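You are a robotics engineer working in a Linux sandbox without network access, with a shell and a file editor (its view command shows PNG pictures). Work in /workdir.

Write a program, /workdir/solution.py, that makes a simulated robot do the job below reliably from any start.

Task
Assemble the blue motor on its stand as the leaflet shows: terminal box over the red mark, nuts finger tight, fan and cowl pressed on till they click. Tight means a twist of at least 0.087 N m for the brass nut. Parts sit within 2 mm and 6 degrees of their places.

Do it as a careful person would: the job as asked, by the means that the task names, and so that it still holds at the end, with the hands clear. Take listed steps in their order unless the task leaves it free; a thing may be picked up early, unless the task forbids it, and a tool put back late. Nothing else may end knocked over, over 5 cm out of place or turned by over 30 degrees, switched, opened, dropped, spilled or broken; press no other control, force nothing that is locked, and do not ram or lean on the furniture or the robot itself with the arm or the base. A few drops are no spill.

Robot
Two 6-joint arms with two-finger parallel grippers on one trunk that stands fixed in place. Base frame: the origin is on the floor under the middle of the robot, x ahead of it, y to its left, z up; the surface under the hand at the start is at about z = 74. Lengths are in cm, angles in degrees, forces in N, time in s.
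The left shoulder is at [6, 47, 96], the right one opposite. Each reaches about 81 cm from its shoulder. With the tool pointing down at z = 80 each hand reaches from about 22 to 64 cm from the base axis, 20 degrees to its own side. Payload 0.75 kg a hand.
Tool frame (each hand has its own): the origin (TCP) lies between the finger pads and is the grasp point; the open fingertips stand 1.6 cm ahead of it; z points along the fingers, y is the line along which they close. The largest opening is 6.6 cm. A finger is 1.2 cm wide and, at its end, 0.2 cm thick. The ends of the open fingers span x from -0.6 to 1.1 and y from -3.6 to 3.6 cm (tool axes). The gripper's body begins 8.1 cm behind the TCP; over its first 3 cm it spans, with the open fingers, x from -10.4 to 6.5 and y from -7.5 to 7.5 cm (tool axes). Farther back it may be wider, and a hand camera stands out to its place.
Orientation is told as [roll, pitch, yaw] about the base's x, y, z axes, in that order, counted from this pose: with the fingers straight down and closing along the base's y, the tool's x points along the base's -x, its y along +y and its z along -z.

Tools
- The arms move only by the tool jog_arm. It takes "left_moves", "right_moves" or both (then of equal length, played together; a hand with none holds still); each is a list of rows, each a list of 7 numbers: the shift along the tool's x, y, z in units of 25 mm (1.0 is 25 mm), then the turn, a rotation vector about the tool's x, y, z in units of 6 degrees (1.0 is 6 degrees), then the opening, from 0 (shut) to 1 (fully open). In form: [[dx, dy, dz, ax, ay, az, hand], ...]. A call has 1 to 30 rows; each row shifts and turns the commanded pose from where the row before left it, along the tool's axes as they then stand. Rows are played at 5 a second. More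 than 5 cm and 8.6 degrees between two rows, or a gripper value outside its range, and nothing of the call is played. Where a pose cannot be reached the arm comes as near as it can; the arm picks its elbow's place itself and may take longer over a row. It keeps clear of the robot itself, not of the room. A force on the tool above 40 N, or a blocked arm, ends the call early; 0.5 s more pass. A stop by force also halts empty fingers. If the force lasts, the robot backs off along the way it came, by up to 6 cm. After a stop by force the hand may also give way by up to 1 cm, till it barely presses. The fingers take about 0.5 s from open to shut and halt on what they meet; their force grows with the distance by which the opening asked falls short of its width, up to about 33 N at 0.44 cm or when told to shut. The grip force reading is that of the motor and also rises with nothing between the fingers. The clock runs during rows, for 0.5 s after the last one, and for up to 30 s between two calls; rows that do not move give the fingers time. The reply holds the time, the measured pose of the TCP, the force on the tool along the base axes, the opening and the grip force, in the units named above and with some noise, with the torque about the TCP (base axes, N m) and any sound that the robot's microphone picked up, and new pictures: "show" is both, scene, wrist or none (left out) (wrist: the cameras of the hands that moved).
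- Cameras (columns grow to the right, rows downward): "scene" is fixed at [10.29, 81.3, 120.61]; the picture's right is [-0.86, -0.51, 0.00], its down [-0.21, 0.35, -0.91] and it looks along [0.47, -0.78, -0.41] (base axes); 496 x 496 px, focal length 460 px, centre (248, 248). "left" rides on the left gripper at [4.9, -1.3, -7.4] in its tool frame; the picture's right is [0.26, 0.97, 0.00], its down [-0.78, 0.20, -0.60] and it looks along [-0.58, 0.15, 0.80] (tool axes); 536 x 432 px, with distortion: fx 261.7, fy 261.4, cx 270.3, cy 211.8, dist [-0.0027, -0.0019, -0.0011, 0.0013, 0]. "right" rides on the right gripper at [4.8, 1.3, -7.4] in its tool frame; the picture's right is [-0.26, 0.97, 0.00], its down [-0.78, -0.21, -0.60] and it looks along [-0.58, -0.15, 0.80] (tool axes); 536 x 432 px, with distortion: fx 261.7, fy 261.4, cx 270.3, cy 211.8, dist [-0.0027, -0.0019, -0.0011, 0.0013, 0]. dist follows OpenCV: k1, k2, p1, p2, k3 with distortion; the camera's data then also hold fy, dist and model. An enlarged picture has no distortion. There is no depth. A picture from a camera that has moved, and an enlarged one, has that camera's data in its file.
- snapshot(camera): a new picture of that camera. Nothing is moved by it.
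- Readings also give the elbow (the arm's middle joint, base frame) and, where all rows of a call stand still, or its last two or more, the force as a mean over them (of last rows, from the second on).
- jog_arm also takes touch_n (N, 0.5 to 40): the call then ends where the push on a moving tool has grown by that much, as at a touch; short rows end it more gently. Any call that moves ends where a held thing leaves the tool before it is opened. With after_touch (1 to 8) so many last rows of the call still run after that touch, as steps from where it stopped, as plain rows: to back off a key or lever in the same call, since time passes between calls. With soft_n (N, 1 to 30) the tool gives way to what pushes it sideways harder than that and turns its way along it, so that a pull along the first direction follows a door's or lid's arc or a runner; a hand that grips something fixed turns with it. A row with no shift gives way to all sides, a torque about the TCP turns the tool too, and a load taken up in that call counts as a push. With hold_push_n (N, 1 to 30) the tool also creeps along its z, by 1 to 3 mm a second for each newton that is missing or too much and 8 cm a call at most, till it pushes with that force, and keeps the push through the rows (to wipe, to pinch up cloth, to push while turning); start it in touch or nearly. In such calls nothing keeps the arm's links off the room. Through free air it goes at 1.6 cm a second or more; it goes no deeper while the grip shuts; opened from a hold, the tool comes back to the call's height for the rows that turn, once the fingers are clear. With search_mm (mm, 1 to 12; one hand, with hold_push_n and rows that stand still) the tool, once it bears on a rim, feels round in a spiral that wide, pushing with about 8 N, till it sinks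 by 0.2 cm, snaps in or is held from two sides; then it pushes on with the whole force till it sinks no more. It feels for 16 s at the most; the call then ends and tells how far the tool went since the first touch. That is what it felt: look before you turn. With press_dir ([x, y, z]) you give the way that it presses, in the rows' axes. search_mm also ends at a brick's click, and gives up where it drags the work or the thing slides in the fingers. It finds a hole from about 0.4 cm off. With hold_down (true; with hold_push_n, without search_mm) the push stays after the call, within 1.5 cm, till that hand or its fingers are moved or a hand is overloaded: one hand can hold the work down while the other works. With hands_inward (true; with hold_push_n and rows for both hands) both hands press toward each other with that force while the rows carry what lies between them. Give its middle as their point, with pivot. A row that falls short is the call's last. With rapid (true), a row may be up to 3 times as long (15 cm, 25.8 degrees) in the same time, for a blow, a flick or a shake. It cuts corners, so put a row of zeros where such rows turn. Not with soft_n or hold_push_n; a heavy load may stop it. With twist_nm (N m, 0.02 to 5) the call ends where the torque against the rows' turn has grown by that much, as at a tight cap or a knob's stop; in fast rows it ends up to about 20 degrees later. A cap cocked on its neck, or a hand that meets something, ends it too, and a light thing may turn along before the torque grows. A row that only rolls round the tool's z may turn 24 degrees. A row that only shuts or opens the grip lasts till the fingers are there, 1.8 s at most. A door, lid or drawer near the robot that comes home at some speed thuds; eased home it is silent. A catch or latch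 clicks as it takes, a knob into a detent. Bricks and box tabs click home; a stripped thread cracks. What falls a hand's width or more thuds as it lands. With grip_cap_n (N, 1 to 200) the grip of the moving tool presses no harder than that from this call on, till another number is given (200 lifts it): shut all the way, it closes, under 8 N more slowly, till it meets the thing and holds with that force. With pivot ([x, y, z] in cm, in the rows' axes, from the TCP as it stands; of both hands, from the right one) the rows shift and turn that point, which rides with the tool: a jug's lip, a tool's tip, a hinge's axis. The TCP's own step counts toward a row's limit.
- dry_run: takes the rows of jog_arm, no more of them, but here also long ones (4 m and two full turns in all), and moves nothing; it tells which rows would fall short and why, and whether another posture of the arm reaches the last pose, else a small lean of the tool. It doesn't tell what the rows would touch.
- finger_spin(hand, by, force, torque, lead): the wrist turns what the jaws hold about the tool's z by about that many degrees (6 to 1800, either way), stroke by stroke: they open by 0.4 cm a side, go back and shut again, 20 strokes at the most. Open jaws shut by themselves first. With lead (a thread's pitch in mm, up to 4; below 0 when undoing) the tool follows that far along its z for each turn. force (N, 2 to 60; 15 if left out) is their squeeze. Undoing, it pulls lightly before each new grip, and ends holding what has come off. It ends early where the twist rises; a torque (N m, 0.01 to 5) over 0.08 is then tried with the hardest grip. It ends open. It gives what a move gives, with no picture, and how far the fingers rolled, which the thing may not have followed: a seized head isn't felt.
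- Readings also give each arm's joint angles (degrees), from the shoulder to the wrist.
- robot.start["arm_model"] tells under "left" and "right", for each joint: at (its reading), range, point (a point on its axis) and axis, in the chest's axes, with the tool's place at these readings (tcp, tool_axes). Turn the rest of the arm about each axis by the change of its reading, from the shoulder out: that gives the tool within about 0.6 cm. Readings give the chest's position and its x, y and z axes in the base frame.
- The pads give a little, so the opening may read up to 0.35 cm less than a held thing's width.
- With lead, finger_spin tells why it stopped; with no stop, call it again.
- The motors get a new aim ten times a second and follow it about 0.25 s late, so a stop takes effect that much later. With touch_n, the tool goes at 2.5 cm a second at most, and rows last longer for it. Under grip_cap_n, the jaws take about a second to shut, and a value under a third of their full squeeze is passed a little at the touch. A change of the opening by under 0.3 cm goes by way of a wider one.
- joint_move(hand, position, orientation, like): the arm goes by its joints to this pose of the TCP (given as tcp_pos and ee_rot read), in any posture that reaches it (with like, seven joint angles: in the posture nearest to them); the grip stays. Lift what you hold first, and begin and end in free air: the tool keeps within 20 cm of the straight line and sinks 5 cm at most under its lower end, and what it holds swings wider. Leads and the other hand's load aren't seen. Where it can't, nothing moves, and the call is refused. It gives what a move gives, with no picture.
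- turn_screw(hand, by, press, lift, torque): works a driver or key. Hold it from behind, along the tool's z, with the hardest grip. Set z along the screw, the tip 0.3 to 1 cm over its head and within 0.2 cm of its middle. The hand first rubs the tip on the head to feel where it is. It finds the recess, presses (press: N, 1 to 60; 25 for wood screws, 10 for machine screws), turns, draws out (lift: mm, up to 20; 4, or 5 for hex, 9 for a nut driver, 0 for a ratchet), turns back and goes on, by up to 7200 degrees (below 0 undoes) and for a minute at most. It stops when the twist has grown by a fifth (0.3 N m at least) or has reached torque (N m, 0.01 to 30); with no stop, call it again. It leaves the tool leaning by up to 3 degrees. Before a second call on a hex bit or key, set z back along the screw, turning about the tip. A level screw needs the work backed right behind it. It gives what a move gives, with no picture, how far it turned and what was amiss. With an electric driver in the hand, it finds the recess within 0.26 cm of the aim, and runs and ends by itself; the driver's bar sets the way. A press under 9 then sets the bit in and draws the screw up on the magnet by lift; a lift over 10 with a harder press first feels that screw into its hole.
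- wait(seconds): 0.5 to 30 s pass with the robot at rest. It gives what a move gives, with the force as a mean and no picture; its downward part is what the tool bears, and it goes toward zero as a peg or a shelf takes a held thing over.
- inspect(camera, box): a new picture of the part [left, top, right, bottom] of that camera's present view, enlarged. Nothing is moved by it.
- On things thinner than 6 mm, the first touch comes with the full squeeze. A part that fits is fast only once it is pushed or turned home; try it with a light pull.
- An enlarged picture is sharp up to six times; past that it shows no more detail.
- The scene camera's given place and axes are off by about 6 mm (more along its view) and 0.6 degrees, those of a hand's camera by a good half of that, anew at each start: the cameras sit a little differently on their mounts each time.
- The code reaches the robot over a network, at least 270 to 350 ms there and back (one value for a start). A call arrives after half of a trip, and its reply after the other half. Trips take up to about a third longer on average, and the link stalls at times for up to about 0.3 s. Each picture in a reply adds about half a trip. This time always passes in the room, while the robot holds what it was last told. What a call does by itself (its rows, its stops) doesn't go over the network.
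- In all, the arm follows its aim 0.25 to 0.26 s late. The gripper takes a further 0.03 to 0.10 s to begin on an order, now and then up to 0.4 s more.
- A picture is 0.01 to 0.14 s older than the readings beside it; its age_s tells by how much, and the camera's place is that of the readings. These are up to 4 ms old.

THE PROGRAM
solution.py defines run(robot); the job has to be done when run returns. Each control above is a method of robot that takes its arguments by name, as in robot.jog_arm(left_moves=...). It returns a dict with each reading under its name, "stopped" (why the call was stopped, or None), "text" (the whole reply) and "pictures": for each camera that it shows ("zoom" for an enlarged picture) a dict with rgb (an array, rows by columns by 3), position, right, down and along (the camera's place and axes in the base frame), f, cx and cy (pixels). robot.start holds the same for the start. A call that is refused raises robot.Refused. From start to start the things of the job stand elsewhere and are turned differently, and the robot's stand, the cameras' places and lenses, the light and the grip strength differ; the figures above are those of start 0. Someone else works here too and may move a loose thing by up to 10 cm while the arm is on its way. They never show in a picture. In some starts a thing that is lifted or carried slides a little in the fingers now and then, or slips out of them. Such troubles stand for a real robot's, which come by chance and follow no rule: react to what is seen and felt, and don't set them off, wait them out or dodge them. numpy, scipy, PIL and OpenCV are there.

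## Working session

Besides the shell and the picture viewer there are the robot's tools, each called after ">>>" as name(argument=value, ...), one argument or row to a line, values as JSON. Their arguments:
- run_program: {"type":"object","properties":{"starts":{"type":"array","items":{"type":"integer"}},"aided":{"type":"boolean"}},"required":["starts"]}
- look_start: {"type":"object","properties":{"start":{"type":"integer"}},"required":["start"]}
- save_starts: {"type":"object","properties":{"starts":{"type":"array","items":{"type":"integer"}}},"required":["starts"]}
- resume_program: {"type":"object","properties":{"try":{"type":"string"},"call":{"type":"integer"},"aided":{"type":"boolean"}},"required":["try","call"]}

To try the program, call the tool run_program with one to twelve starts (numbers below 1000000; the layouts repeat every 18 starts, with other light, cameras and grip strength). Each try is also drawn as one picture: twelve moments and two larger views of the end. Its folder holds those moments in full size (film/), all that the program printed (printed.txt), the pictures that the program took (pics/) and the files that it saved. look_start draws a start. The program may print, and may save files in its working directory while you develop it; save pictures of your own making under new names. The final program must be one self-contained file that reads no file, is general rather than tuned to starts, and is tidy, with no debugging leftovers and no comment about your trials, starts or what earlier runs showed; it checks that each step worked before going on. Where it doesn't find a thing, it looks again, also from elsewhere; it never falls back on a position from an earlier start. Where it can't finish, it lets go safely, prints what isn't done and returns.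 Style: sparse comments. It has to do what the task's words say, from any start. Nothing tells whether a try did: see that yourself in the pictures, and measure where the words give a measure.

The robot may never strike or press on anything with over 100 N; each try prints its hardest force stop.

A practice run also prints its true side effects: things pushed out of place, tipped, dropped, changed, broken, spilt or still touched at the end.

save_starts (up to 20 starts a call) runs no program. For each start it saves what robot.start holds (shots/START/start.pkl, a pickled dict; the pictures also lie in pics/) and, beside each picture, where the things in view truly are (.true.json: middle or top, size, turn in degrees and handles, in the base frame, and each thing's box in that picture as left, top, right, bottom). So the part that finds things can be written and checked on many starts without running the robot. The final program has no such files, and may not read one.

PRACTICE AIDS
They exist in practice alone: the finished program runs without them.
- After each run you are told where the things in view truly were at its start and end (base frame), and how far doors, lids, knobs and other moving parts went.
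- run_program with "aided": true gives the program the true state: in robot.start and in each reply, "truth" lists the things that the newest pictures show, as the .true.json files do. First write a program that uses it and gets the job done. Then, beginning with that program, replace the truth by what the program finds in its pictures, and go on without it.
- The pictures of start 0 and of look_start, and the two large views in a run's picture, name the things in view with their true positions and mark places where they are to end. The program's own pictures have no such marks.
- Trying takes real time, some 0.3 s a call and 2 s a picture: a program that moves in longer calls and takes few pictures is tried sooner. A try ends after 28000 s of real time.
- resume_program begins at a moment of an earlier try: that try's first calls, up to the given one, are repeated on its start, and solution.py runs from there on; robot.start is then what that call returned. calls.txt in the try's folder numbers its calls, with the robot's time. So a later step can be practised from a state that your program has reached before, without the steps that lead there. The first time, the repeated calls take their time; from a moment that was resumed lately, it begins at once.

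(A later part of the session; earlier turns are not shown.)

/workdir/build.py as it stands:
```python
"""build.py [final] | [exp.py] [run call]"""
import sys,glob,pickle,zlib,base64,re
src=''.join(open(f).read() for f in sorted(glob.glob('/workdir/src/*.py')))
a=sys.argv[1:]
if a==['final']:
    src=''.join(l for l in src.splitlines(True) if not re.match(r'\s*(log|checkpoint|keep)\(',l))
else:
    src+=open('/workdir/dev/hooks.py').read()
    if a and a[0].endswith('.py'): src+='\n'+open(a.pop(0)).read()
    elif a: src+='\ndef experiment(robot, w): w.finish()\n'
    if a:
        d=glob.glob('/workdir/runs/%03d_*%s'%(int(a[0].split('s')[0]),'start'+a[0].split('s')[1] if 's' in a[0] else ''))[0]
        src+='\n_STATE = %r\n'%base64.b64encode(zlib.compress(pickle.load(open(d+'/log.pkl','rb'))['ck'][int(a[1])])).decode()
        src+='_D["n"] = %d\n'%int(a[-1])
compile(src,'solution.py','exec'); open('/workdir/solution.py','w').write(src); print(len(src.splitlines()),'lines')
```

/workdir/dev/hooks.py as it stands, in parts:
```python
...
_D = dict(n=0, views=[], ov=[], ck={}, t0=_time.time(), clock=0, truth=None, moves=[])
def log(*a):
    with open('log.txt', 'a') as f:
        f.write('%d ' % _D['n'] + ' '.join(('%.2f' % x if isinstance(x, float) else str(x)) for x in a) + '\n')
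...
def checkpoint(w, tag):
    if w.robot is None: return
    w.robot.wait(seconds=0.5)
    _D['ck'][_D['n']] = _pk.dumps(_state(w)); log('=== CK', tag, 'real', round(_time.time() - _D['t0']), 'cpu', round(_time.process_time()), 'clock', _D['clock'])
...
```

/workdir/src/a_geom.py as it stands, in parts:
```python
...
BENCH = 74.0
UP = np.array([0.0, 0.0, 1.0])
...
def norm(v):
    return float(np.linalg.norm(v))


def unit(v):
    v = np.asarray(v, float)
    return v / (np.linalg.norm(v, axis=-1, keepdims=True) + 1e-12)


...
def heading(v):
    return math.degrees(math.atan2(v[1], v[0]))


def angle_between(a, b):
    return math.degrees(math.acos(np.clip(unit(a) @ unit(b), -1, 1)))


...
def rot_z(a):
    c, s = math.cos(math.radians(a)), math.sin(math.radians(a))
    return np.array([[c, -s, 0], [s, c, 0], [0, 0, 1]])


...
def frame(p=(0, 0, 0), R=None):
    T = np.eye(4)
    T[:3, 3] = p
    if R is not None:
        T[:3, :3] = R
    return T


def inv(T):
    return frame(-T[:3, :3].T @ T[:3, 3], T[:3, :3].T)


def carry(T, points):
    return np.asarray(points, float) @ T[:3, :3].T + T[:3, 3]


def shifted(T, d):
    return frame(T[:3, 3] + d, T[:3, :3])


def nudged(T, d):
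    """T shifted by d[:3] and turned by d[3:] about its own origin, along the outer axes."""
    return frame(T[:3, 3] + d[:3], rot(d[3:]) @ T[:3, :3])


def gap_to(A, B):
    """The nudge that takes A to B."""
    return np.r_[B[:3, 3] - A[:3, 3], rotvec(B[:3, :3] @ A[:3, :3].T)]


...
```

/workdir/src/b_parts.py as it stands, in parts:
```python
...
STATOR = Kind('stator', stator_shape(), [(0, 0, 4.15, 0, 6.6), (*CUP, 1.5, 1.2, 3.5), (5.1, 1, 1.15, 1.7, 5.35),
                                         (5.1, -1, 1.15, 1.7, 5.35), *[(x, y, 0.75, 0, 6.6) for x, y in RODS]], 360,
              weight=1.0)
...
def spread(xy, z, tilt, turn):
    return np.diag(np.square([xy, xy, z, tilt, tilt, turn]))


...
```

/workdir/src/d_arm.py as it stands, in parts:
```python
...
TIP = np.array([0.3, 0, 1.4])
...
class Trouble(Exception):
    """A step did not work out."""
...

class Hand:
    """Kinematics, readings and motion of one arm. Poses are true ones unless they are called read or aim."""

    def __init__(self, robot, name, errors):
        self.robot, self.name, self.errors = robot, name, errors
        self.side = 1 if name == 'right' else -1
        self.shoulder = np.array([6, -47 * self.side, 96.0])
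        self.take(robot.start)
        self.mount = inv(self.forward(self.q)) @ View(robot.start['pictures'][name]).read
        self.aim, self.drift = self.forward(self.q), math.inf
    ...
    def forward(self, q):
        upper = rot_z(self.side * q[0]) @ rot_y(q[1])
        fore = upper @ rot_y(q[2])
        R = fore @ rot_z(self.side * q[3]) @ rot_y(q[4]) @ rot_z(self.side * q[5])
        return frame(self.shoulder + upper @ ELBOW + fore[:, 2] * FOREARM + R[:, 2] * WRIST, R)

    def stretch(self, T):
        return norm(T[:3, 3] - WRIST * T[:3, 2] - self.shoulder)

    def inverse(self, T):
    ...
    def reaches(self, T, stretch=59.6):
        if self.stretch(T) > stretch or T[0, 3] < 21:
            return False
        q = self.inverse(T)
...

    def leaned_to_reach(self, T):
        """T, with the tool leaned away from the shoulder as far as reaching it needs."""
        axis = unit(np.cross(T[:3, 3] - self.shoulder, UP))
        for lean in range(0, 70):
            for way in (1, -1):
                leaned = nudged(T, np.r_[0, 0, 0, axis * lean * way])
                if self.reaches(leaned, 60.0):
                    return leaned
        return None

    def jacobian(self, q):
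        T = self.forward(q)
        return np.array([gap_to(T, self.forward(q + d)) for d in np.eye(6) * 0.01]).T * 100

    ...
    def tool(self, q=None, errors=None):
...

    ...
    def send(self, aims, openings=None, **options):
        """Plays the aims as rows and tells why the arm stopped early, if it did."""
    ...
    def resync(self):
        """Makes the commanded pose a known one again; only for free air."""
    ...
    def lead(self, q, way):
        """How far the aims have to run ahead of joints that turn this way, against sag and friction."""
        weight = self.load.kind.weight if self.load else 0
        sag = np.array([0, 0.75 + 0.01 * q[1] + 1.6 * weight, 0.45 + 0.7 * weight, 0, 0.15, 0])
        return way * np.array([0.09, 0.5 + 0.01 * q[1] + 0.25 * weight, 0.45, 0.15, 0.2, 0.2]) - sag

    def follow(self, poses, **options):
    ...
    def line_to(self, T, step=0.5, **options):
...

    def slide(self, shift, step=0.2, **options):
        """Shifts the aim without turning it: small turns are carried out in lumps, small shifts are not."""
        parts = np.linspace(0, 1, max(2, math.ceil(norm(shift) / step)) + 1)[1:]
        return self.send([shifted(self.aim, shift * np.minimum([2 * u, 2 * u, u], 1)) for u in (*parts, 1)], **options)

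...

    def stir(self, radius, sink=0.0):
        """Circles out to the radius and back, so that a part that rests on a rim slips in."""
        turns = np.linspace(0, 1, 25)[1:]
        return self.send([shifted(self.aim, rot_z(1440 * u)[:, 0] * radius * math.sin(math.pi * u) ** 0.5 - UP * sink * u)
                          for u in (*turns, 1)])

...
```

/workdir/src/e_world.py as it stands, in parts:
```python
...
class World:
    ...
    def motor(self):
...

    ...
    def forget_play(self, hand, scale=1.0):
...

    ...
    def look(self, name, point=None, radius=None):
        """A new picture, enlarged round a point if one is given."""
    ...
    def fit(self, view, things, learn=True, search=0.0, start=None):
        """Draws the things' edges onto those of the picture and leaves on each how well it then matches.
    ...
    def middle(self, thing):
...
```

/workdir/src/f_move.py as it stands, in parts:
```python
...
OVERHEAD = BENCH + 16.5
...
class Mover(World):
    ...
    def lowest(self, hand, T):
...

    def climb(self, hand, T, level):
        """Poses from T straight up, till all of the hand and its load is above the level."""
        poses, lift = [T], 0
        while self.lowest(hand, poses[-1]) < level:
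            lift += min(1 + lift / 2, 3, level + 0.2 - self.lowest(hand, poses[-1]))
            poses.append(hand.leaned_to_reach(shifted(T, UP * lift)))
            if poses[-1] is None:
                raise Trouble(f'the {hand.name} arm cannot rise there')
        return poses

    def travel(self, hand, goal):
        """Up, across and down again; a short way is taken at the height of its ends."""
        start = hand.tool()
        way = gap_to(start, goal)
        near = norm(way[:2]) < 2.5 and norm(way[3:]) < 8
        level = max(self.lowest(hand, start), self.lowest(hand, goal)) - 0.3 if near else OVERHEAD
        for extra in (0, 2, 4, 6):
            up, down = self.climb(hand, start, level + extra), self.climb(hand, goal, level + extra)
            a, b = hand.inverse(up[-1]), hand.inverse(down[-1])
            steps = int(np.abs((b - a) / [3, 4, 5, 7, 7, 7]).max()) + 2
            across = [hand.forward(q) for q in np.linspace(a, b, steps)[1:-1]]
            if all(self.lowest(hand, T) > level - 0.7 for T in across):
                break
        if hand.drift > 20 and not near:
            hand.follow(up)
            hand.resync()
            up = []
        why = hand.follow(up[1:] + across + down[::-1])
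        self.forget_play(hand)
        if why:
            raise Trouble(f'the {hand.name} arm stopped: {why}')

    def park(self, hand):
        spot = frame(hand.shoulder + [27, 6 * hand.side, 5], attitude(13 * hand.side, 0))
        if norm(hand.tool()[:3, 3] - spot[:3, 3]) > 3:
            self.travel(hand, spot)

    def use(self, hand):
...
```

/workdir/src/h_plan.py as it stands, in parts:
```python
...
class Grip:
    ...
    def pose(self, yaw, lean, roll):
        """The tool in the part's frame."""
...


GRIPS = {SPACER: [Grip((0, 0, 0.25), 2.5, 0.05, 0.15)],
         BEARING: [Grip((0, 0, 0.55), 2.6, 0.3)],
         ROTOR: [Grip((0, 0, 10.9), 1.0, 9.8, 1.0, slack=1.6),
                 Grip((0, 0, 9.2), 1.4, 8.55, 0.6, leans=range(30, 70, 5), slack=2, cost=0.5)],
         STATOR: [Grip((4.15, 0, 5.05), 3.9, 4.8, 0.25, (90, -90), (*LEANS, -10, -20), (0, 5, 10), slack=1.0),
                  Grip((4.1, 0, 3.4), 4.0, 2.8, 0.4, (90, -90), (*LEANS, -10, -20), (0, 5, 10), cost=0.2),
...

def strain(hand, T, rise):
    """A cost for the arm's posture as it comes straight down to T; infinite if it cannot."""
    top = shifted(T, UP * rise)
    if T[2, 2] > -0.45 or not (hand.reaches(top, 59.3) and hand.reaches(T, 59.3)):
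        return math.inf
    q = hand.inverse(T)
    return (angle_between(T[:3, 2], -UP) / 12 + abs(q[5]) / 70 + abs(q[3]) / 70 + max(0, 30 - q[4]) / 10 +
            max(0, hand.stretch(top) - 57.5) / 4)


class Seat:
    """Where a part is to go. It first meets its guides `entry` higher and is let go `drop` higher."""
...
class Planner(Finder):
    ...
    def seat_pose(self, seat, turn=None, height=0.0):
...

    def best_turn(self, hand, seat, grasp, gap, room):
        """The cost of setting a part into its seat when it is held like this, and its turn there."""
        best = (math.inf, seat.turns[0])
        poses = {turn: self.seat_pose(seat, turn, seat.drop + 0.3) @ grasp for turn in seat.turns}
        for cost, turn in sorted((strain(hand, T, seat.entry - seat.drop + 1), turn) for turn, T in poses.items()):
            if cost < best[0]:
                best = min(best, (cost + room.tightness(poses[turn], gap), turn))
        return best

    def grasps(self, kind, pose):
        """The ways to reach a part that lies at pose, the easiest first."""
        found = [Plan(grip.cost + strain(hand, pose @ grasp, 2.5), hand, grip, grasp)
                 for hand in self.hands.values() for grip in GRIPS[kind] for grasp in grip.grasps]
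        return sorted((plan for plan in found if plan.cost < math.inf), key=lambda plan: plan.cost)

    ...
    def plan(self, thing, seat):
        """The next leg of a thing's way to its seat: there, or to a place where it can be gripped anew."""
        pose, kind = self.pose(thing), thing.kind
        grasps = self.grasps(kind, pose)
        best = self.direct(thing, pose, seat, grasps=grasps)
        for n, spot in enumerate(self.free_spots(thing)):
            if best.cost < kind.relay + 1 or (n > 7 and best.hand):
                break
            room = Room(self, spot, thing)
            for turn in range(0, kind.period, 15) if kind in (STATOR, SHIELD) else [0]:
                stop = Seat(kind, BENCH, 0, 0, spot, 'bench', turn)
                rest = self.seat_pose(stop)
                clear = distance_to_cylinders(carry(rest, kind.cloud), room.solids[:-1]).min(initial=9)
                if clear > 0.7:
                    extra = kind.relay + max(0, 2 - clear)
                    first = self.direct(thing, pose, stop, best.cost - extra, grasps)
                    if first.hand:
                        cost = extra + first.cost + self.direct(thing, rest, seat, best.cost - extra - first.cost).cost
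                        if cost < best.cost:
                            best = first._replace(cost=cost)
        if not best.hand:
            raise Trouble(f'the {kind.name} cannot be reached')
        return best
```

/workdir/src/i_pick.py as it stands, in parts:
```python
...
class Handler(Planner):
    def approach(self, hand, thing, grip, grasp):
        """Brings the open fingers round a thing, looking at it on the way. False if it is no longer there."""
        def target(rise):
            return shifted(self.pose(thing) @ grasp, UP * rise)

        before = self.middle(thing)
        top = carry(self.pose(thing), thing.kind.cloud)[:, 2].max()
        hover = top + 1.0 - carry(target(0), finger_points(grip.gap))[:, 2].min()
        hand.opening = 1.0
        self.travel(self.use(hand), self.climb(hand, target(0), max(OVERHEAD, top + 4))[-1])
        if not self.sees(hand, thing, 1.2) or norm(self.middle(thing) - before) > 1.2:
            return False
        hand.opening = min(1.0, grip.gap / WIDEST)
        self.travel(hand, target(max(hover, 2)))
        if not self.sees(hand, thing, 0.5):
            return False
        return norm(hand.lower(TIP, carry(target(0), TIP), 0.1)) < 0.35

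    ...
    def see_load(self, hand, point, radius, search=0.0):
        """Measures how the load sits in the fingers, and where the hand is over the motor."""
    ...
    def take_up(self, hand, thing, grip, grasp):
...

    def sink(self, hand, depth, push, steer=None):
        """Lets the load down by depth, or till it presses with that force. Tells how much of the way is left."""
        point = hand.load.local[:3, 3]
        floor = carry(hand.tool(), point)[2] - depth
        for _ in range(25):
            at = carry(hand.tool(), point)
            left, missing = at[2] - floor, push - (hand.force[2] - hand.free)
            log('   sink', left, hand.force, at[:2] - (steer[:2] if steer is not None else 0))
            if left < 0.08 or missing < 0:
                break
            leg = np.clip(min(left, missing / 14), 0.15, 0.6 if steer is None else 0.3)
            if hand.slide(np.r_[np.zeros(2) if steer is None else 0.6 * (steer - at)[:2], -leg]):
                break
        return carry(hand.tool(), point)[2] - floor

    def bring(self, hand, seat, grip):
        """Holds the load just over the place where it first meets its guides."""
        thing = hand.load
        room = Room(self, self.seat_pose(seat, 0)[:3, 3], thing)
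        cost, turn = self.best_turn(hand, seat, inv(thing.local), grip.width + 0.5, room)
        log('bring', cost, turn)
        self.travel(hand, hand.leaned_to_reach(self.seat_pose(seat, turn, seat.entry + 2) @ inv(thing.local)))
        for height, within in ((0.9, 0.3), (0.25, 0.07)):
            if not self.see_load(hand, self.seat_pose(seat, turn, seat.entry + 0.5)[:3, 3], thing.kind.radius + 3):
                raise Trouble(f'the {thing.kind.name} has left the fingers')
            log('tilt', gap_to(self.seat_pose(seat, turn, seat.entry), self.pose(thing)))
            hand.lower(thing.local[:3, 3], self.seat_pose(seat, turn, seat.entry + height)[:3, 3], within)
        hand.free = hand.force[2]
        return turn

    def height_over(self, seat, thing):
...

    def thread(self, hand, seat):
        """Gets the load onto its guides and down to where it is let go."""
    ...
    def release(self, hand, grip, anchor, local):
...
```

View /workdir/start0/pics/000_scene.png

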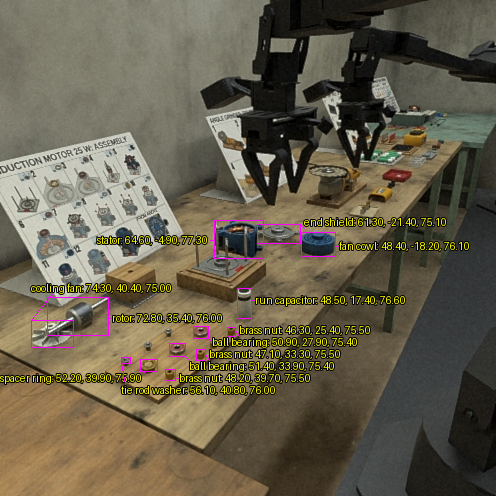

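```bash
cd /workdir && python - <<'E'
import re
p='src/d_arm.py'; s=open(p).read()
old=s[s.index("    def slide(self"):s.index("    def stir(self")]
new='''    def slide(self, shift, step=0.2, turn=np.zeros(3), about=TIP, **options):
        """Shifts the aim, sideways first. Small turns are carried out in lumps, so most slides have none."""
        parts = np.linspace(0, 1, max(2, math.ceil(norm(shift) / step)) + 1)[1:]
        start, back = self.aim @ frame(about), frame(-about)
        return self.send([nudged(start, np.r_[shift, turn] * np.minimum(np.array([2, 2, 1, 2, 2, 2]) * u, 1)) @ back
                          for u in (*parts, 1)], **options)

    def lower(self, point, goal, askew=math.inf):
        """Brings a point of the tool down to where it is at the goal, in ever shorter legs, steering on the readings."""
        free = self.force[2]
        for _ in range(9):
            off = gap_to(self.tool() @ frame(point), goal @ frame(point))
            log('   off', rot_z(-heading(goal[:3, 3] - self.shoulder)) @ off[:3], off[3:], self.force[2])
            if self.force[2] > free + 9 or off[2] > -0.12:
                break
            far = off[2] < -0.45
            if self.slide(off[:3] * [0.85, 0.85, 0.55 if far else 1], turn=off[3:] * (far and norm(off[3:]) > askew),
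                          about=point):
                break
        return carry(goal, point) - carry(self.tool(), point)

    def home_in(self, point, goal, within, askew=math.inf):
        """Lowers the tool to the goal, and does it over again from a little higher if it ends beside it."""
        for _ in range(2):
            off = self.lower(point, goal, askew)
            if norm(off[:2]) < within:
                return off
            self.line_to(shifted(self.tool(), UP * 1.0))
        return self.lower(point, goal, askew)

'''
s=s.replace(old,new); open(p,'w').write(s)
p='src/i_pick.py'; s=open(p).read()
s=s.replace("return norm(hand.lower(TIP, carry(target(0), TIP), 0.1)) < 0.35","return norm(hand.home_in(TIP, target(0), 0.15, 1.5)) < 0.35")
old=s[s.index("        self.travel(hand, hand.leaned_to_reach(self.seat_pose(seat, turn, seat.entry + 2)"):s.index("        hand.free = hand.force[2]")]
new='''        self.travel(hand, hand.leaned_to_reach(self.seat_pose(seat, turn, seat.entry + 2.3) @ inv(thing.local)))
        for height, within, askew in ((1.1, 0.5, 0.7), (0.25, 0.09 if seat.anchor == 'stand' else 0.4, 1.3)):
            if not self.see_load(hand, self.seat_pose(seat, turn, seat.entry + 0.5)[:3, 3], thing.kind.radius + 3):
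                raise Trouble(f'the {thing.kind.name} has left the fingers')
            hand.home_in(thing.local[:3, 3], self.seat_pose(seat, turn, seat.entry + height) @ inv(thing.local), within, askew)
'''
s=s.replace(old,new)
s=s.replace("        floor = carry(hand.tool(), point)[2] - depth\n","        floor, push = carry(hand.tool(), point)[2] - depth, push + 6 * hand.load.kind.weight\n")
open(p,'w').write(s)
p='src/h_plan.py'; s=open(p).read()
s=s.replace("Seat(kind, BENCH, 0, 0, spot, 'bench', turn)","Seat(kind, BENCH, 0.3, 0, spot, 'bench', turn)")
open(p,'w').write(s)
E
cat > dev/steps.py <<'E'
def tr(name):
    return [(t['centre'], t['tilt'], t['yaw'], t['foot_top_z']) for t in _D['truth'] or [] if name in t['name']]
def step(w, goal, thing=None):
  thing = thing or next(t for t in w.things if t.kind is goal.kind and t.anchor == 'bench')
  while thing.anchor != 'stand':
    cost, h, grip, grasp, seat = w.plan(thing, goal); log('plan', cost, h.name, angle_between(grasp[:3, 2], -UP), GRIPS[thing.kind].index(grip), seat.point, grasp[2, 1])
    ok = w.take_up(h, thing, grip, grasp); log('take', ok, gap_to(inv(grasp), thing.local), h.force, tr(seat.kind.name)); checkpoint(w, 'taken'); assert ok
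    put(w, h, seat, grip)
def put(w, h, seat, grip):
    thing = h.load
    turn = w.bring(h, seat, grip); checkpoint(w, 'hover')
    ok = w.thread(h, seat); w.see_load(h, w.middle(thing), thing.kind.span + 2); log('thread', ok, gap_to(w.seat_pose(seat, turn), w.pose(thing)), tr(seat.kind.name)); checkpoint(w, 'down')
    assert ok or w.height_over(seat, thing) < 1
    w.release(h, grip, seat.anchor, frame(seat.point, rot_z(turn))); thing.doubt = spread(0.2, 0.3, 2, 1)
    v = w.look(h.name, w.middle(thing), thing.kind.span + 2); w.fit(v, [thing] + [t for t in w.motor() if t is not thing])(); thing.doubt = None
    log('placed', gap_to(frame(seat.point, rot_z(turn)), thing.local), tr(seat.kind.name)); thing.local = frame(seat.point, rot_z(turn))
    checkpoint(w, 'placed')
E
cat dev/steps.py > dev/x7.py; cat >> dev/x7.py <<'E'
def experiment(robot, w):
    for h in w.hands.values(): h.drift = 99
    w.bench = (w.bench.min(0), w.bench.max(0))
    step(w, Seat(STATOR, 0.0, 8.05))
E
python build.py dev/x7.py 26 165
```

```text
1553 lines
```

>>> resume_program(
  try="026_start4",
  call=165,
  aided=true,
)

```text
start 4: the program ran to its end; ended at 336 s after 14 calls; force stops 1, the hardest at 40 N; side effects: mo stator is still touched; mo stator does not stay where it was left; picture: runs/027_start4/film.png
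truly, at the start (base frame, cm): rotor middle [45.7, 30.3, 80.7], turned -137.0 degrees; spacer ring middle [32.2, 43.7, 75.9], turned -78.0 degrees; ball bearing middle [33.0, 37.7, 75.4], turned -78.0 degrees; ball bearing middle [34.2, 31.8, 75.4], turned -78.0 degrees; stator middle [45.7, -6.6, 77.3], turned 56.0 degrees; end shield middle [28.5, 10.2, 75.1], turned -34.0 degrees; run capacitor middle [28.4, -4.9, 76.6], turned 180.0 degrees; tie rod washer middle [35.7, 45.6, 76.0], turned -78.0 degrees; tie rod washer middle [36.7, 40.9, 76.0], turned -78.0 degrees; tie rod washer middle [37.6, 36.2, 76.0], turned -78.0 degrees; tie rod washer middle [38.6, 31.5, 76.0], turned -78.0 degrees; cooling fan middle [51.1, 41.8, 75.0], turned -102.0 degrees; fan cowl middle [54.4, -25.3, 76.1], turned -66.0 degrees; brass nut middle [27.9, 44.0, 75.5], turned -78.0 degrees; brass nut middle [28.8, 39.3, 75.5], turned -61.0 degrees; brass nut middle [29.8, 34.6, 75.5], turned -44.0 degrees
truly, at the end (base frame, cm): rotor middle [44.6, 12.9, 81.5], turned -152.0 degrees; ball bearing middle [33.0, 37.7, 75.4], turned -78.0 degrees; ball bearing middle [44.6, 13.0, 78.9], turned -93.0 degrees; stator middle [45.5, -6.7, 89.5], turned 56.0 degrees; end shield middle [28.5, 10.2, 75.1], turned -34.0 degrees; run capacitor middle [28.4, -4.9, 76.6], turned 180.0 degrees; tie rod washer middle [35.7, 45.6, 76.0], turned -78.0 degrees; tie rod washer middle [36.7, 40.9, 76.0], turned -78.0 degrees; tie rod washer middle [37.6, 36.2, 76.0], turned -78.0 degrees; tie rod washer middle [38.6, 31.5, 76.0], turned -78.0 degrees; cooling fan middle [51.1, 41.8, 75.0], turned -102.0 degrees; fan cowl middle [54.4, -25.3, 76.1], turned -66.0 degrees; brass nut middle [27.9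, 44.0, 75.5], turned -78.0 degrees; brass nut middle [28.8, 39.3, 75.5], turned -61.0 degrees; brass nut middle [29.8, 34.6, 75.5], turned -44.0 degrees; brass nut middle [30.7, 29.9, 75.5], turned -27.0 degrees
w)
    ~~~~~~~~~~^^^^^^
  File "solution.py", line 1550, in experiment
    step(w, Seat(STATOR, 0.0, 8.05))
    ~~~~^^^^^^^^^^^^^^^^^^^^^^^^^^^^
  File "solution.py", line 1537, in step
    put(w, h, seat, grip)
    ~~~^^^^^^^^^^^^^^^^^^
  File "solution.py", line 1540, in put
    turn = w.bring(h, seat, grip); checkpoint(w, 'hover')
  File "solution.py", line 1392, in bring
    self.travel(hand, hand.leaned_to_reach(self.seat_pose(seat, turn, seat.entry + 2.3) @ inv(thing.local)))
    ~~~~~~~~~~~^^^^^^^^^^^^^^^^^^^^^^^^^^^^^^^^^^^^^^^^^^^^^^^^^^^^^^^^^^^^^^^^^^^^^^^^^^^^^^^^^^^^^^^^^^^^^
  File "solution.py", line 975, in travel
    raise Trouble(f'the {hand.name} arm stopped: {why}')
<run_path>.Trouble: the right arm stopped: stopped in row 10 (right hand): the force on the tool passed its limit at 40 N (the readings are from after the stop); the commanded pose is now the measured one
```

```bash
cd /workdir && cut -c1-230 runs/027_start4/log.txt | head -40; cut -c1-230 runs/027_start4/moves.txt
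```

```text
165 plan 7.82 right 0.00 0 [38.73 -1.5  74.  ] 0.00
169 sees stator 0.80 0.89 0.80
169   fit right stator 0.80/0.80 d [ 0.03  0.09 -0.03  0.04  0.02  0.04]
169 box [-0.36 -0.66  0.66  0.  ]
171 sees stator 0.77 0.60 0.59
171   fit right stator 0.77/0.59 d [-0.07  0.02 -0.06  0.09  0.2   0.05]
171 box [0. 0. 0. 0.]
171    off [-0.12 -0.12 -2.75] [-0.17  0.19 -0.23] 3.10
172    off [ 0.19 -0.13 -1.15] [-0.1   0.15 -0.42] 2.30
173    off [ 0.32  0.01 -0.16] [ 0.39 -0.39 -0.43] 2.40
174    off [0.03 0.   0.02] [ 0.27 -0.2  -0.42] 0.90
175 gap 3.91 for 3.90
177   fit right stator 0.78/0.50 d [-0.17 -0.01 -0.01  0.22 -0.01 -0.  ]
177 take True [-0.04  0.12 -0.04 -0.09 -0.86  0.66] [ 12.1  10.1 -19.7] [([45.5, -6.7, 78.3], 1, 56.0, [74.9, 81.7])]
178 === CK taken real 33 cpu 12 clock 333.10
178 bring 1.95 195
179   ! jog_arm stops so far: 1, the hardest at 40 N / stopped in row 10 (right hand): the force on the tool passed its limit at 40 N (the readings are from after the stop); the commanded pose is now the measured one
179 Traceback (most recent call last):
  File "solution.py", line 1521, in run
    experiment(r, w)
    ~~~~~~~~~~^^^^^^
  File "solution.py", line 1550, in experiment
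    step(w, Seat(STATOR, 0.0, 8.05))
    ~~~~^^^^^^^^^^^^^^^^^^^^^^^^^^^^
  File "solution.py", line 1537, in step
    put(w, h, seat, grip)
    ~~~^^^^^^^^^^^^^^^^^^
  File "solution.py", line 1540, in put
    turn = w.bring(h, seat, grip); checkpoint(w, 'hover')
  File "solution.py", line 1392, in bring
    self.travel(hand, hand.leaned_to_reach(self.seat_pose(seat, turn, seat.entry + 2.3) @ inv(thing.local)))
    ~~~~~~~~~~~^^^^^^^^^^^^^^^^^^^^^^^^^^^^^^^^^^^^^^^^^^^^^^^^^^^^^^^^^^^^^^^^^^^^^^^^^^^^^^^^^^^^^^^^^^^^^
  File "solution.py", line 975, in travel
    raise Trouble(f'the {hand.name} arm stopped: {why}')
<run_path>.Trouble: the right arm stopped: stopped in row 10 (right hand): the force on the tool passed its limit at 40 N (the readings are from after the stop); the commanded pose is now the measured one

179 END real 35 cpu 12 clock 335.80
166 r rows 2 tcp [40.19 -9.86 92.38] lag [ 0.1  -0.39 -0.62  0.   -0.3   0.1 ] q [46. 31. 70.  3. 78. -2.] gap 6.60 F [-3. -3.  1.] M [-0.14  0.14  0.03] 
168 r rows 7 tcp [47.54 -9.27 92.14] lag [-0.04 -0.51 -0.72 -0.05 -0.02 -0.25] q [ 41.  47.  43.   3.  90. -17.] gap 6.60 F [-10.  -8.  -2.] M [ 0.16 -0.17  0.05] 
170 r rows 7 tcp [47.36 -9.05 83.09] lag [-0.03 -0.17 -0.37  0.03 -0.03  0.02] q [ 41.  50.  54.   3.  75. -17.] gap 4.90 F [2. 0. 3.] M [-0.19  0.13  0.03] 
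172 r rows 9 tcp [47.22 -9.16 81.45] lag [-0.13 -0.06 -0.83  0.    0.4  -0.04] q [ 41.  51.  56.   3.  73. -17.] gap 4.90 F [2. 2. 2.] M [-0.17  0.1   0.02] 
173 r rows 5 tcp [47.23 -9.33 80.45] lag [-0.1  -0.32 -1.06  0.02  0.17 -0.03] q [ 41.  52.  56.   3.  73. -18.] gap 4.90 F [-5. -5.  2.] M [-0.19  0.15  0.05] 
174 r rows 3 tcp [47.43 -9.14 80.28] lag [-0.11 -0.15 -1.43  0.04  0.58 -0.02] q [ 41.  53.  55.   3.  73. -17.] gap 4.90 F [-9. -9.  1.] M [ 0.1  -0.21 -0.03] 
175 r rows 3 tcp [47.49 -9.18 80.26] lag [-0.08 -0.48 -0.82  0.15 -0.01  0.05] q [ 41.  53.  54.   3.  73. -18.] gap 3.91 F [-7. -6.  2.] M [0.01 0.32 0.1 ] 
176 r rows 7 tcp [47.39 -9.28 81.26] lag [ 0.08 -5.91 -1.1   0.22  0.21 -0.2 ] q [ 41.  53.  52.   3.  76. -18.] gap 3.91 F [ 12.  10. -20.] M [ 0.05 -0.42 -0.02] 
179 r rows 36 tcp [47.46 -9.17 92.61] lag [ 0. -0.  0. -0. -0.  0.] q [ 41.  52.  31.   3. 100. -17.] gap 3.91 F [ 0.  1. -6.] M [-0.29 -0.2  -0.03] stopped in row 10 (right hand): the force on the tool passed its limit at 40 N (t
```

View /workdir/runs/027_start4/film.png

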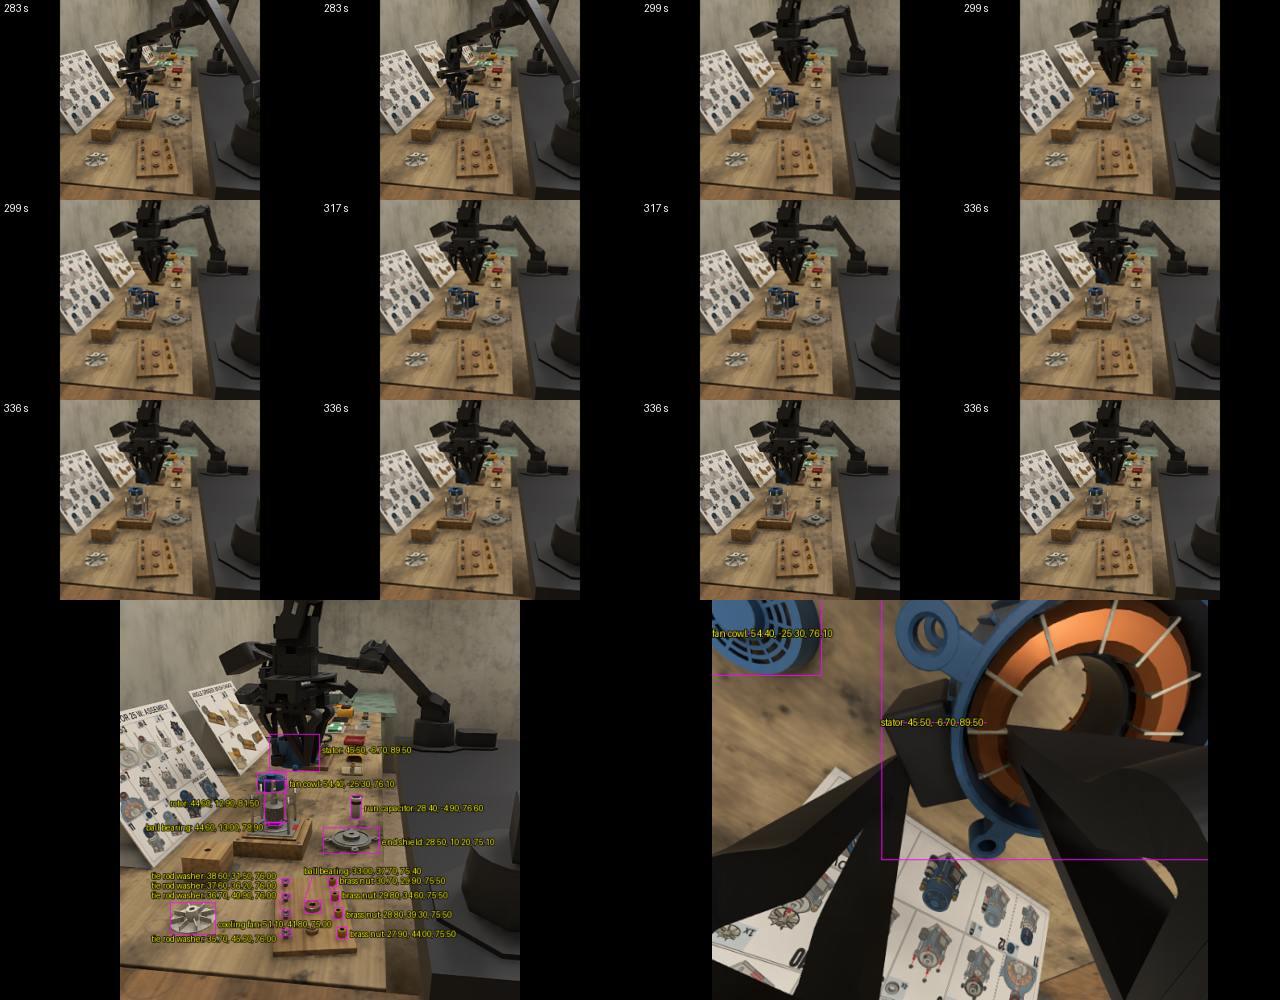

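```bash
cd /workdir && python - <<'E'
p='src/d_arm.py'; s=open(p).read()
old=s[s.index("    def leaned_to_reach"):s.index("    def jacobian")]
new='''    def burden(self):
        return self.load.kind.weight if self.load else 0.0

    def leaned_to_reach(self, T, stretch=0.0):
        """T, with the tool leaned away from the shoulder as far as reaching it needs."""
        axis = unit(np.cross(T[:3, 3] - self.shoulder, UP))
        for lean in range(0, 70):
            for way in (1, -1):
                leaned = nudged(T, np.r_[0, 0, 0, axis * lean * way])
                if self.reaches(leaned, max(stretch, longest_stretch(self.burden()) + 0.6)):
                    return leaned
        raise Trouble(f'the {self.name} arm does not reach there')

'''
s=s.replace(old,new)
s=s.replace("        weight = self.load.kind.weight if self.load else 0\n","        weight = self.burden()\n")
s=s.replace("0.5 + 0.01 * q[1] + 0.25 * weight","0.5 + 0.01 * q[1] + 0.5 * weight").replace("0.75 + 0.01 * q[1] + 1.6 * weight","0.75 + 0.01 * q[1] + 2 * weight")
s=s.replace('''class Hand:
''','''def longest_stretch(weight):
    """How far the wrist may be from the shoulder; a straighter arm would stop on its own friction."""
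    return 59.3 - 2.3 * weight


class Hand:
''')
open(p,'w').write(s)
p='src/f_move.py'; s=open(p).read()
old=s[s.index("    def climb"):s.index("    def park")]
new='''    def climb(self, hand, T, level):
        """Poses from T straight up, till all of the hand and its load is above the level."""
        poses, lift = [T], 0
        while self.lowest(hand, poses[-1]) < level:
            lift += min(1 + lift / 2, 3 - 1.8 * hand.burden(), level + 0.2 - self.lowest(hand, poses[-1]))
            poses.append(hand.leaned_to_reach(shifted(T, UP * lift), min(hand.stretch(T) + 0.3, 60.3)))
        return poses

    def route(self, hand, goal, near):
        """Up, across and down again; a short way is taken at the height of its ends."""
        start = hand.tool()
        level = max(self.lowest(hand, start), self.lowest(hand, goal)) - 0.3 if near else OVERHEAD + hand.burden()
        for extra in (0, 2, 4, 6):
            up, down = self.climb(hand, start, level + extra), self.climb(hand, goal, level + extra)
            a, b = hand.inverse(up[-1]), hand.inverse(down[-1])
            steps = int(np.abs((b - a) / [3, 4, 5, 7, 7, 7]).max() * (1 + 1.5 * hand.burden())) + 2
            across = [hand.forward(q) for q in np.linspace(a, b, steps)[1:-1]]
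            if all(self.lowest(hand, T) > level - 0.7 for T in across):
                break
        return up, across + down[::-1]

    def travel(self, hand, goal):
        for _ in range(2):
            way = gap_to(hand.tool(), goal)
            near = norm(way[:2]) < 2.5 and norm(way[3:]) < 8
            up, onward = self.route(hand, goal, near)
            why = None
            if hand.drift > 20 and not near:
                why, up = hand.follow(up), []
                hand.resync()
            why = why or hand.follow(up[1:] + onward)
            self.forget_play(hand)
            if not why:
                return
        raise Trouble(f'the {hand.name} arm stopped: {why}')

'''
s=s.replace(old,new); open(p,'w').write(s)
p='src/h_plan.py'; s=open(p).read()
s=s.replace("def strain(hand, T, rise):","def strain(hand, T, rise, weight):")
s=s.replace("""    top = shifted(T, UP * rise)
    if T[2, 2] > -0.45 or not (hand.reaches(top, 59.3) and hand.reaches(T, 59.3)):""","""    top, longest = shifted(T, UP * rise), longest_stretch(weight)
    if T[2, 2] > -0.45 or not (hand.reaches(top, longest) and hand.reaches(T, longest)):""")
s=s.replace("max(0, hand.stretch(top) - 57.5) / 4","max(0, hand.stretch(top) + 1.8 - longest) / 4")
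s=s.replace("strain(hand, T, seat.entry - seat.drop + 1)","strain(hand, T, seat.entry - seat.drop + 1, seat.kind.weight)")
s=s.replace("strain(hand, pose @ grasp, 2.5)","strain(hand, pose @ grasp, 2.5, kind.weight)")
open(p,'w').write(s)
E
python build.py dev/x7.py 26 165
```

```text
1565 lines
```

>>> resume_program(
  try="026_start4",
  call=165,
  aided=true,
)

```text
start 4: the program ran to its end; ended at 341 s after 22 calls; force stops 1, the hardest at 40 N; side effects: mo stator is still touched; mo stator does not stay where it was left; picture: runs/028_start4/film.png
truly, at the start (base frame, cm): rotor middle [45.7, 30.3, 80.7], turned -137.0 degrees; spacer ring middle [32.2, 43.7, 75.9], turned -78.0 degrees; ball bearing middle [33.0, 37.7, 75.4], turned -78.0 degrees; ball bearing middle [34.2, 31.8, 75.4], turned -78.0 degrees; stator middle [45.7, -6.6, 77.3], turned 56.0 degrees; end shield middle [28.5, 10.2, 75.1], turned -34.0 degrees; run capacitor middle [28.4, -4.9, 76.6], turned 180.0 degrees; tie rod washer middle [35.7, 45.6, 76.0], turned -78.0 degrees; tie rod washer middle [36.7, 40.9, 76.0], turned -78.0 degrees; tie rod washer middle [37.6, 36.2, 76.0], turned -78.0 degrees; tie rod washer middle [38.6, 31.5, 76.0], turned -78.0 degrees; cooling fan middle [51.1, 41.8, 75.0], turned -102.0 degrees; fan cowl middle [54.4, -25.3, 76.1], turned -66.0 degrees; brass nut middle [27.9, 44.0, 75.5], turned -78.0 degrees; brass nut middle [28.8, 39.3, 75.5], turned -61.0 degrees; brass nut middle [29.8, 34.6, 75.5], turned -44.0 degrees
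truly, at the end (base frame, cm): rotor middle [44.6, 12.9, 81.5], turned -152.0 degrees; ball bearing middle [33.0, 37.7, 75.4], turned -78.0 degrees; ball bearing middle [44.6, 13.0, 78.9], turned -93.0 degrees; stator middle [44.6, -7.7, 79.1], turned 55.0 degrees; end shield middle [28.5, 10.2, 75.1], turned -34.0 degrees; run capacitor middle [28.4, -4.9, 76.6], turned 180.0 degrees; tie rod washer middle [35.7, 45.6, 76.0], turned -78.0 degrees; tie rod washer middle [36.7, 40.9, 76.0], turned -78.0 degrees; tie rod washer middle [37.6, 36.2, 76.0], turned -78.0 degrees; tie rod washer middle [38.6, 31.5, 76.0], turned -78.0 degrees; cooling fan middle [51.1, 41.8, 75.0], turned -102.0 degrees; fan cowl middle [54.4, -25.3, 76.1], turned -66.0 degrees; brass nut middle [27.9, 44.0, 75.5], turned -78.0 degrees; brass nut middle [28.8, 39.3, 75.5], turned -61.0 degrees; brass nut middle [29.8, 34.6, 75.5], turned -44.0 degrees; brass nut middle [30.7, 29.9, 75.5], turned -27.0 degrees
 w)
    ~~~~~~~~~~^^^^^^
  File "solution.py", line 1562, in experiment
    step(w, Seat(STATOR, 0.0, 8.05))
    ~~~~^^^^^^^^^^^^^^^^^^^^^^^^^^^^
  File "solution.py", line 1549, in step
    put(w, h, seat, grip)
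    ~~~^^^^^^^^^^^^^^^^^^
  File "solution.py", line 1552, in put
    turn = w.bring(h, seat, grip); checkpoint(w, 'hover')
  File "solution.py", line 1404, in bring
    self.travel(hand, hand.leaned_to_reach(self.seat_pose(seat, turn, seat.entry + 2.3) @ inv(thing.local)))
    ~~~~~~~~~~~^^^^^^^^^^^^^^^^^^^^^^^^^^^^^^^^^^^^^^^^^^^^^^^^^^^^^^^^^^^^^^^^^^^^^^^^^^^^^^^^^^^^^^^^^^^^^
  File "solution.py", line 987, in travel
    raise Trouble(f'the {hand.name} arm stopped: {why}')
<run_path>.Trouble: the right arm stopped: stopped in row 5 (right hand): the force on the tool passed its limit at 40 N (the readings are from after the stop); the commanded pose is now the measured one
```

```bash
cd /workdir && cut -c1-330 runs/028_start4/log.txt | head -32; cut -c1-230 runs/028_start4/moves.txt
```

```text
165 plan 8.26 right 0.00 0 [38.73 -1.5  74.  ] 0.00
169 sees stator 0.79 0.88 0.81
169   fit right stator 0.79/0.81 d [ 0.02  0.07 -0.01 -0.05  0.12  0.03]
169 box [-0.36 -0.67  0.67  0.  ]
171 sees stator 0.77 0.60 0.58
171   fit right stator 0.77/0.58 d [-0.07  0.01 -0.09  0.11  0.18  0.05]
171 box [0. 0. 0. 0.]
171    off [-0.12 -0.06 -2.75] [-0.2   0.26  0.12] 2.70
172    off [ 0.17 -0.07 -1.19] [-0.11  0.2  -0.21] 2.70
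173    off [ 0.22 -0.08 -0.29] [ 0.19 -0.12 -0.23] 1.80
174    off [ 0.17 -0.09  0.1 ] [ 0.35 -0.23 -0.24] 1.90
175    off [-0.01 -0.09 -0.97] [ 0.08  0.1  -0.18] -4.20
176    off [-0.08 -0.09 -1.  ] [-0.05  0.28 -0.19] -2.10
177    off [-0.14 -0.1  -0.77] [-0.28  0.52 -0.23] -1.10
178    off [-0.11 -0.08 -0.5 ] [-0.44  0.61 -0.27] -0.70
179    off [ 0.   -0.   -0.19] [-0.43  0.6  -0.4 ] 0.00
180    off [-0.01 -0.   -0.1 ] [-0.5   0.73 -0.32] 0.00
181 gap 3.91 for 3.90
183   fit right stator 0.75/0.49 d [-0.1  -0.01 -0.07 -0.19 -0.54  0.04]
183 take True [0.1  0.11 0.07 0.23 0.66 0.6 ] [ 15.2  12.3 -21.8] [([45.4, -6.8, 78.2], 2, 56.0, [74.7, 81.7])]
184 === CK taken real 23 cpu 6 clock 336.00
184 bring 1.95 195
185   ! jog_arm stops so far: 1 / stopped in row 7 (right hand): the arm was blocked; the commanded pose is now the measured one
186   ! jog_arm stops so far: 2, the hardest at 40 N / stopped in row 5 (right hand): the force on the tool passed its limit at 40 N (the readings are from after the stop); the commanded pose is now the measured one
187   ! joint_move stops so far: 2, the hardest at 40 N
187 Traceback (most recent call last):
  File "solution.py", line 1533, in run
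    experiment(r, w)
    ~~~~~~~~~~^^^^^^
  File "solution.py", line 1562, in experiment
    step(w, Seat(STATOR, 0.0, 8.05))
    ~~~~^^^^^^^^^^^^^^^^^^^^^^^^^^^^
166 r rows 2 tcp [40.16 -9.89 92.34] lag [ 0.1  -0.39 -0.71 -0.   -0.31  0.11] q [46. 31. 70.  3. 78. -2.] gap 6.60 F [-4. -4.  2.] M [-0.18  0.1   0.  ] 
168 r rows 7 tcp [47.52 -9.28 92.24] lag [-0.07 -0.24 -1.03  0.01  0.17 -0.07] q [ 41.  47.  43.   3.  90. -17.] gap 6.60 F [-10. -10.  -2.] M [ 0.14 -0.09 -0.05] 
170 r rows 7 tcp [47.38 -9.09 83.09] lag [-0.01 -0.04 -0.65  0.04  0.25  0.05] q [ 41.  50.  54.   3.  75. -17.] gap 4.90 F [2. 1. 3.] M [-0.19  0.13 -0.04] 
172 r rows 9 tcp [47.27 -9.21 81.48] lag [-0.03 -0.02 -0.89  0.04  0.48  0.24] q [ 41.  51.  56.   3.  73. -17.] gap 4.90 F [1. 1. 3.] M [-0.16  0.14  0.  ] 
173 r rows 5 tcp [47.24 -9.23 80.58] lag [-0.09 -0.16 -1.11  0.05  0.4   0.16] q [ 41.  52.  56.   3.  72. -17.] gap 4.90 F [-1. -1.  2.] M [-0.17  0.1   0.05] 
174 r rows 3 tcp [47.27 -9.19 80.19] lag [-0.18 -0.06 -1.51  0.1   0.52  0.08] q [ 41.  52.  55.   3.  72. -17.] gap 4.90 F [-9. -7.  2.] M [-0.01 -0.06  0.01] 
175 r rows 4 tcp [47.39 -9.07 81.26] lag [ 0.08 -2.3  -0.73  0.17  0.32  0.11] q [ 41.  52.  55.   3.  73. -17.] gap 4.90 F [ 5.  4. -4.] M [ 0.11 -0.17 -0.02] 
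176 r rows 4 tcp [47.44 -9.03 81.29] lag [-0.01 -1.91 -0.36  0.22 -0.21 -0.03] q [ 41.  52.  55.   3.  73. -17.] gap 4.90 F [ 8.  8. -2.] M [-0.14  0.1   0.  ] 
177 r rows 4 tcp [47.47 -8.98 81.06] lag [-0.1  -1.73 -0.08  0.24 -0.33 -0.13] q [ 41.  52.  55.   3.  72. -17.] gap 4.90 F [ 6.  5. -1.] M [-0.15  0.17  0.02] 
178 r rows 4 tcp [47.46 -9.03 80.8 ] lag [-0.15 -1.69  0.15  0.2  -0.43 -0.16] q [ 41.  52.  56.   3.  72. -17.] gap 4.90 F [ 8.  7. -1.] M [-0.19  0.12  0.  ] 
179 r rows 3 tcp [47.43 -9.16 80.48] lag [-0.14 -1.71  0.09  0.2  -0.36 -0.07] q [ 41.  52.  56.   3.  71. -17.] gap 4.90 F [8. 7. 0.] M [-0.2   0.11  0.02] 
180 r rows 3 tcp [47.44 -9.15 80.4 ] lag [-0.15 -1.53 -0.04  0.25 -0.26 -0.18] q [ 41.  52.  56.   3.  71. -17.] gap 4.90 F [7. 6. 0.] M [-0.21  0.15  0.03] 
181 r rows 3 tcp [47.47 -9.19 80.39] lag [-0.11 -1.52 -0.08  0.27 -0.22  0.04] q [ 41.  52.  57.   3.  71. -18.] gap 3.91 F [4. 4. 0.] M [-0.02 -0.05  0.  ] 
182 r rows 7 tcp [47.29 -9.38 81.33] lag [ 0.09 -6.55 -1.19  0.22 -0.02  0.03] q [ 41.  51.  55.   3.  74. -17.] gap 3.91 F [ 15.  12. -22.] M [ 0.01 -0.41 -0.01] 
185 r rows 82 tcp [47.09 -9.64 83.94] lag [ 0. -0.  0.  0.  0.  0.] q [ 41.  52.  50.   3.  82. -17.] gap 3.91 F [ 1.  0. -7.] M [-0.2  -0.08  0.02] stopped in row 7 (right hand): the arm was blocked; the commanded pose is now the
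186 r rows 15 tcp [46.97 -9.69 83.78] lag [-0. -0.  0.  0.  0. -0.] q [ 41.  52.  49.   3.  82. -17.] gap 3.91 F [ 1.  1. -6.] M [-0.28 -0.14 -0.02] stopped in row 5 (right hand): the force on the tool passed its limit at 40 N (th
```

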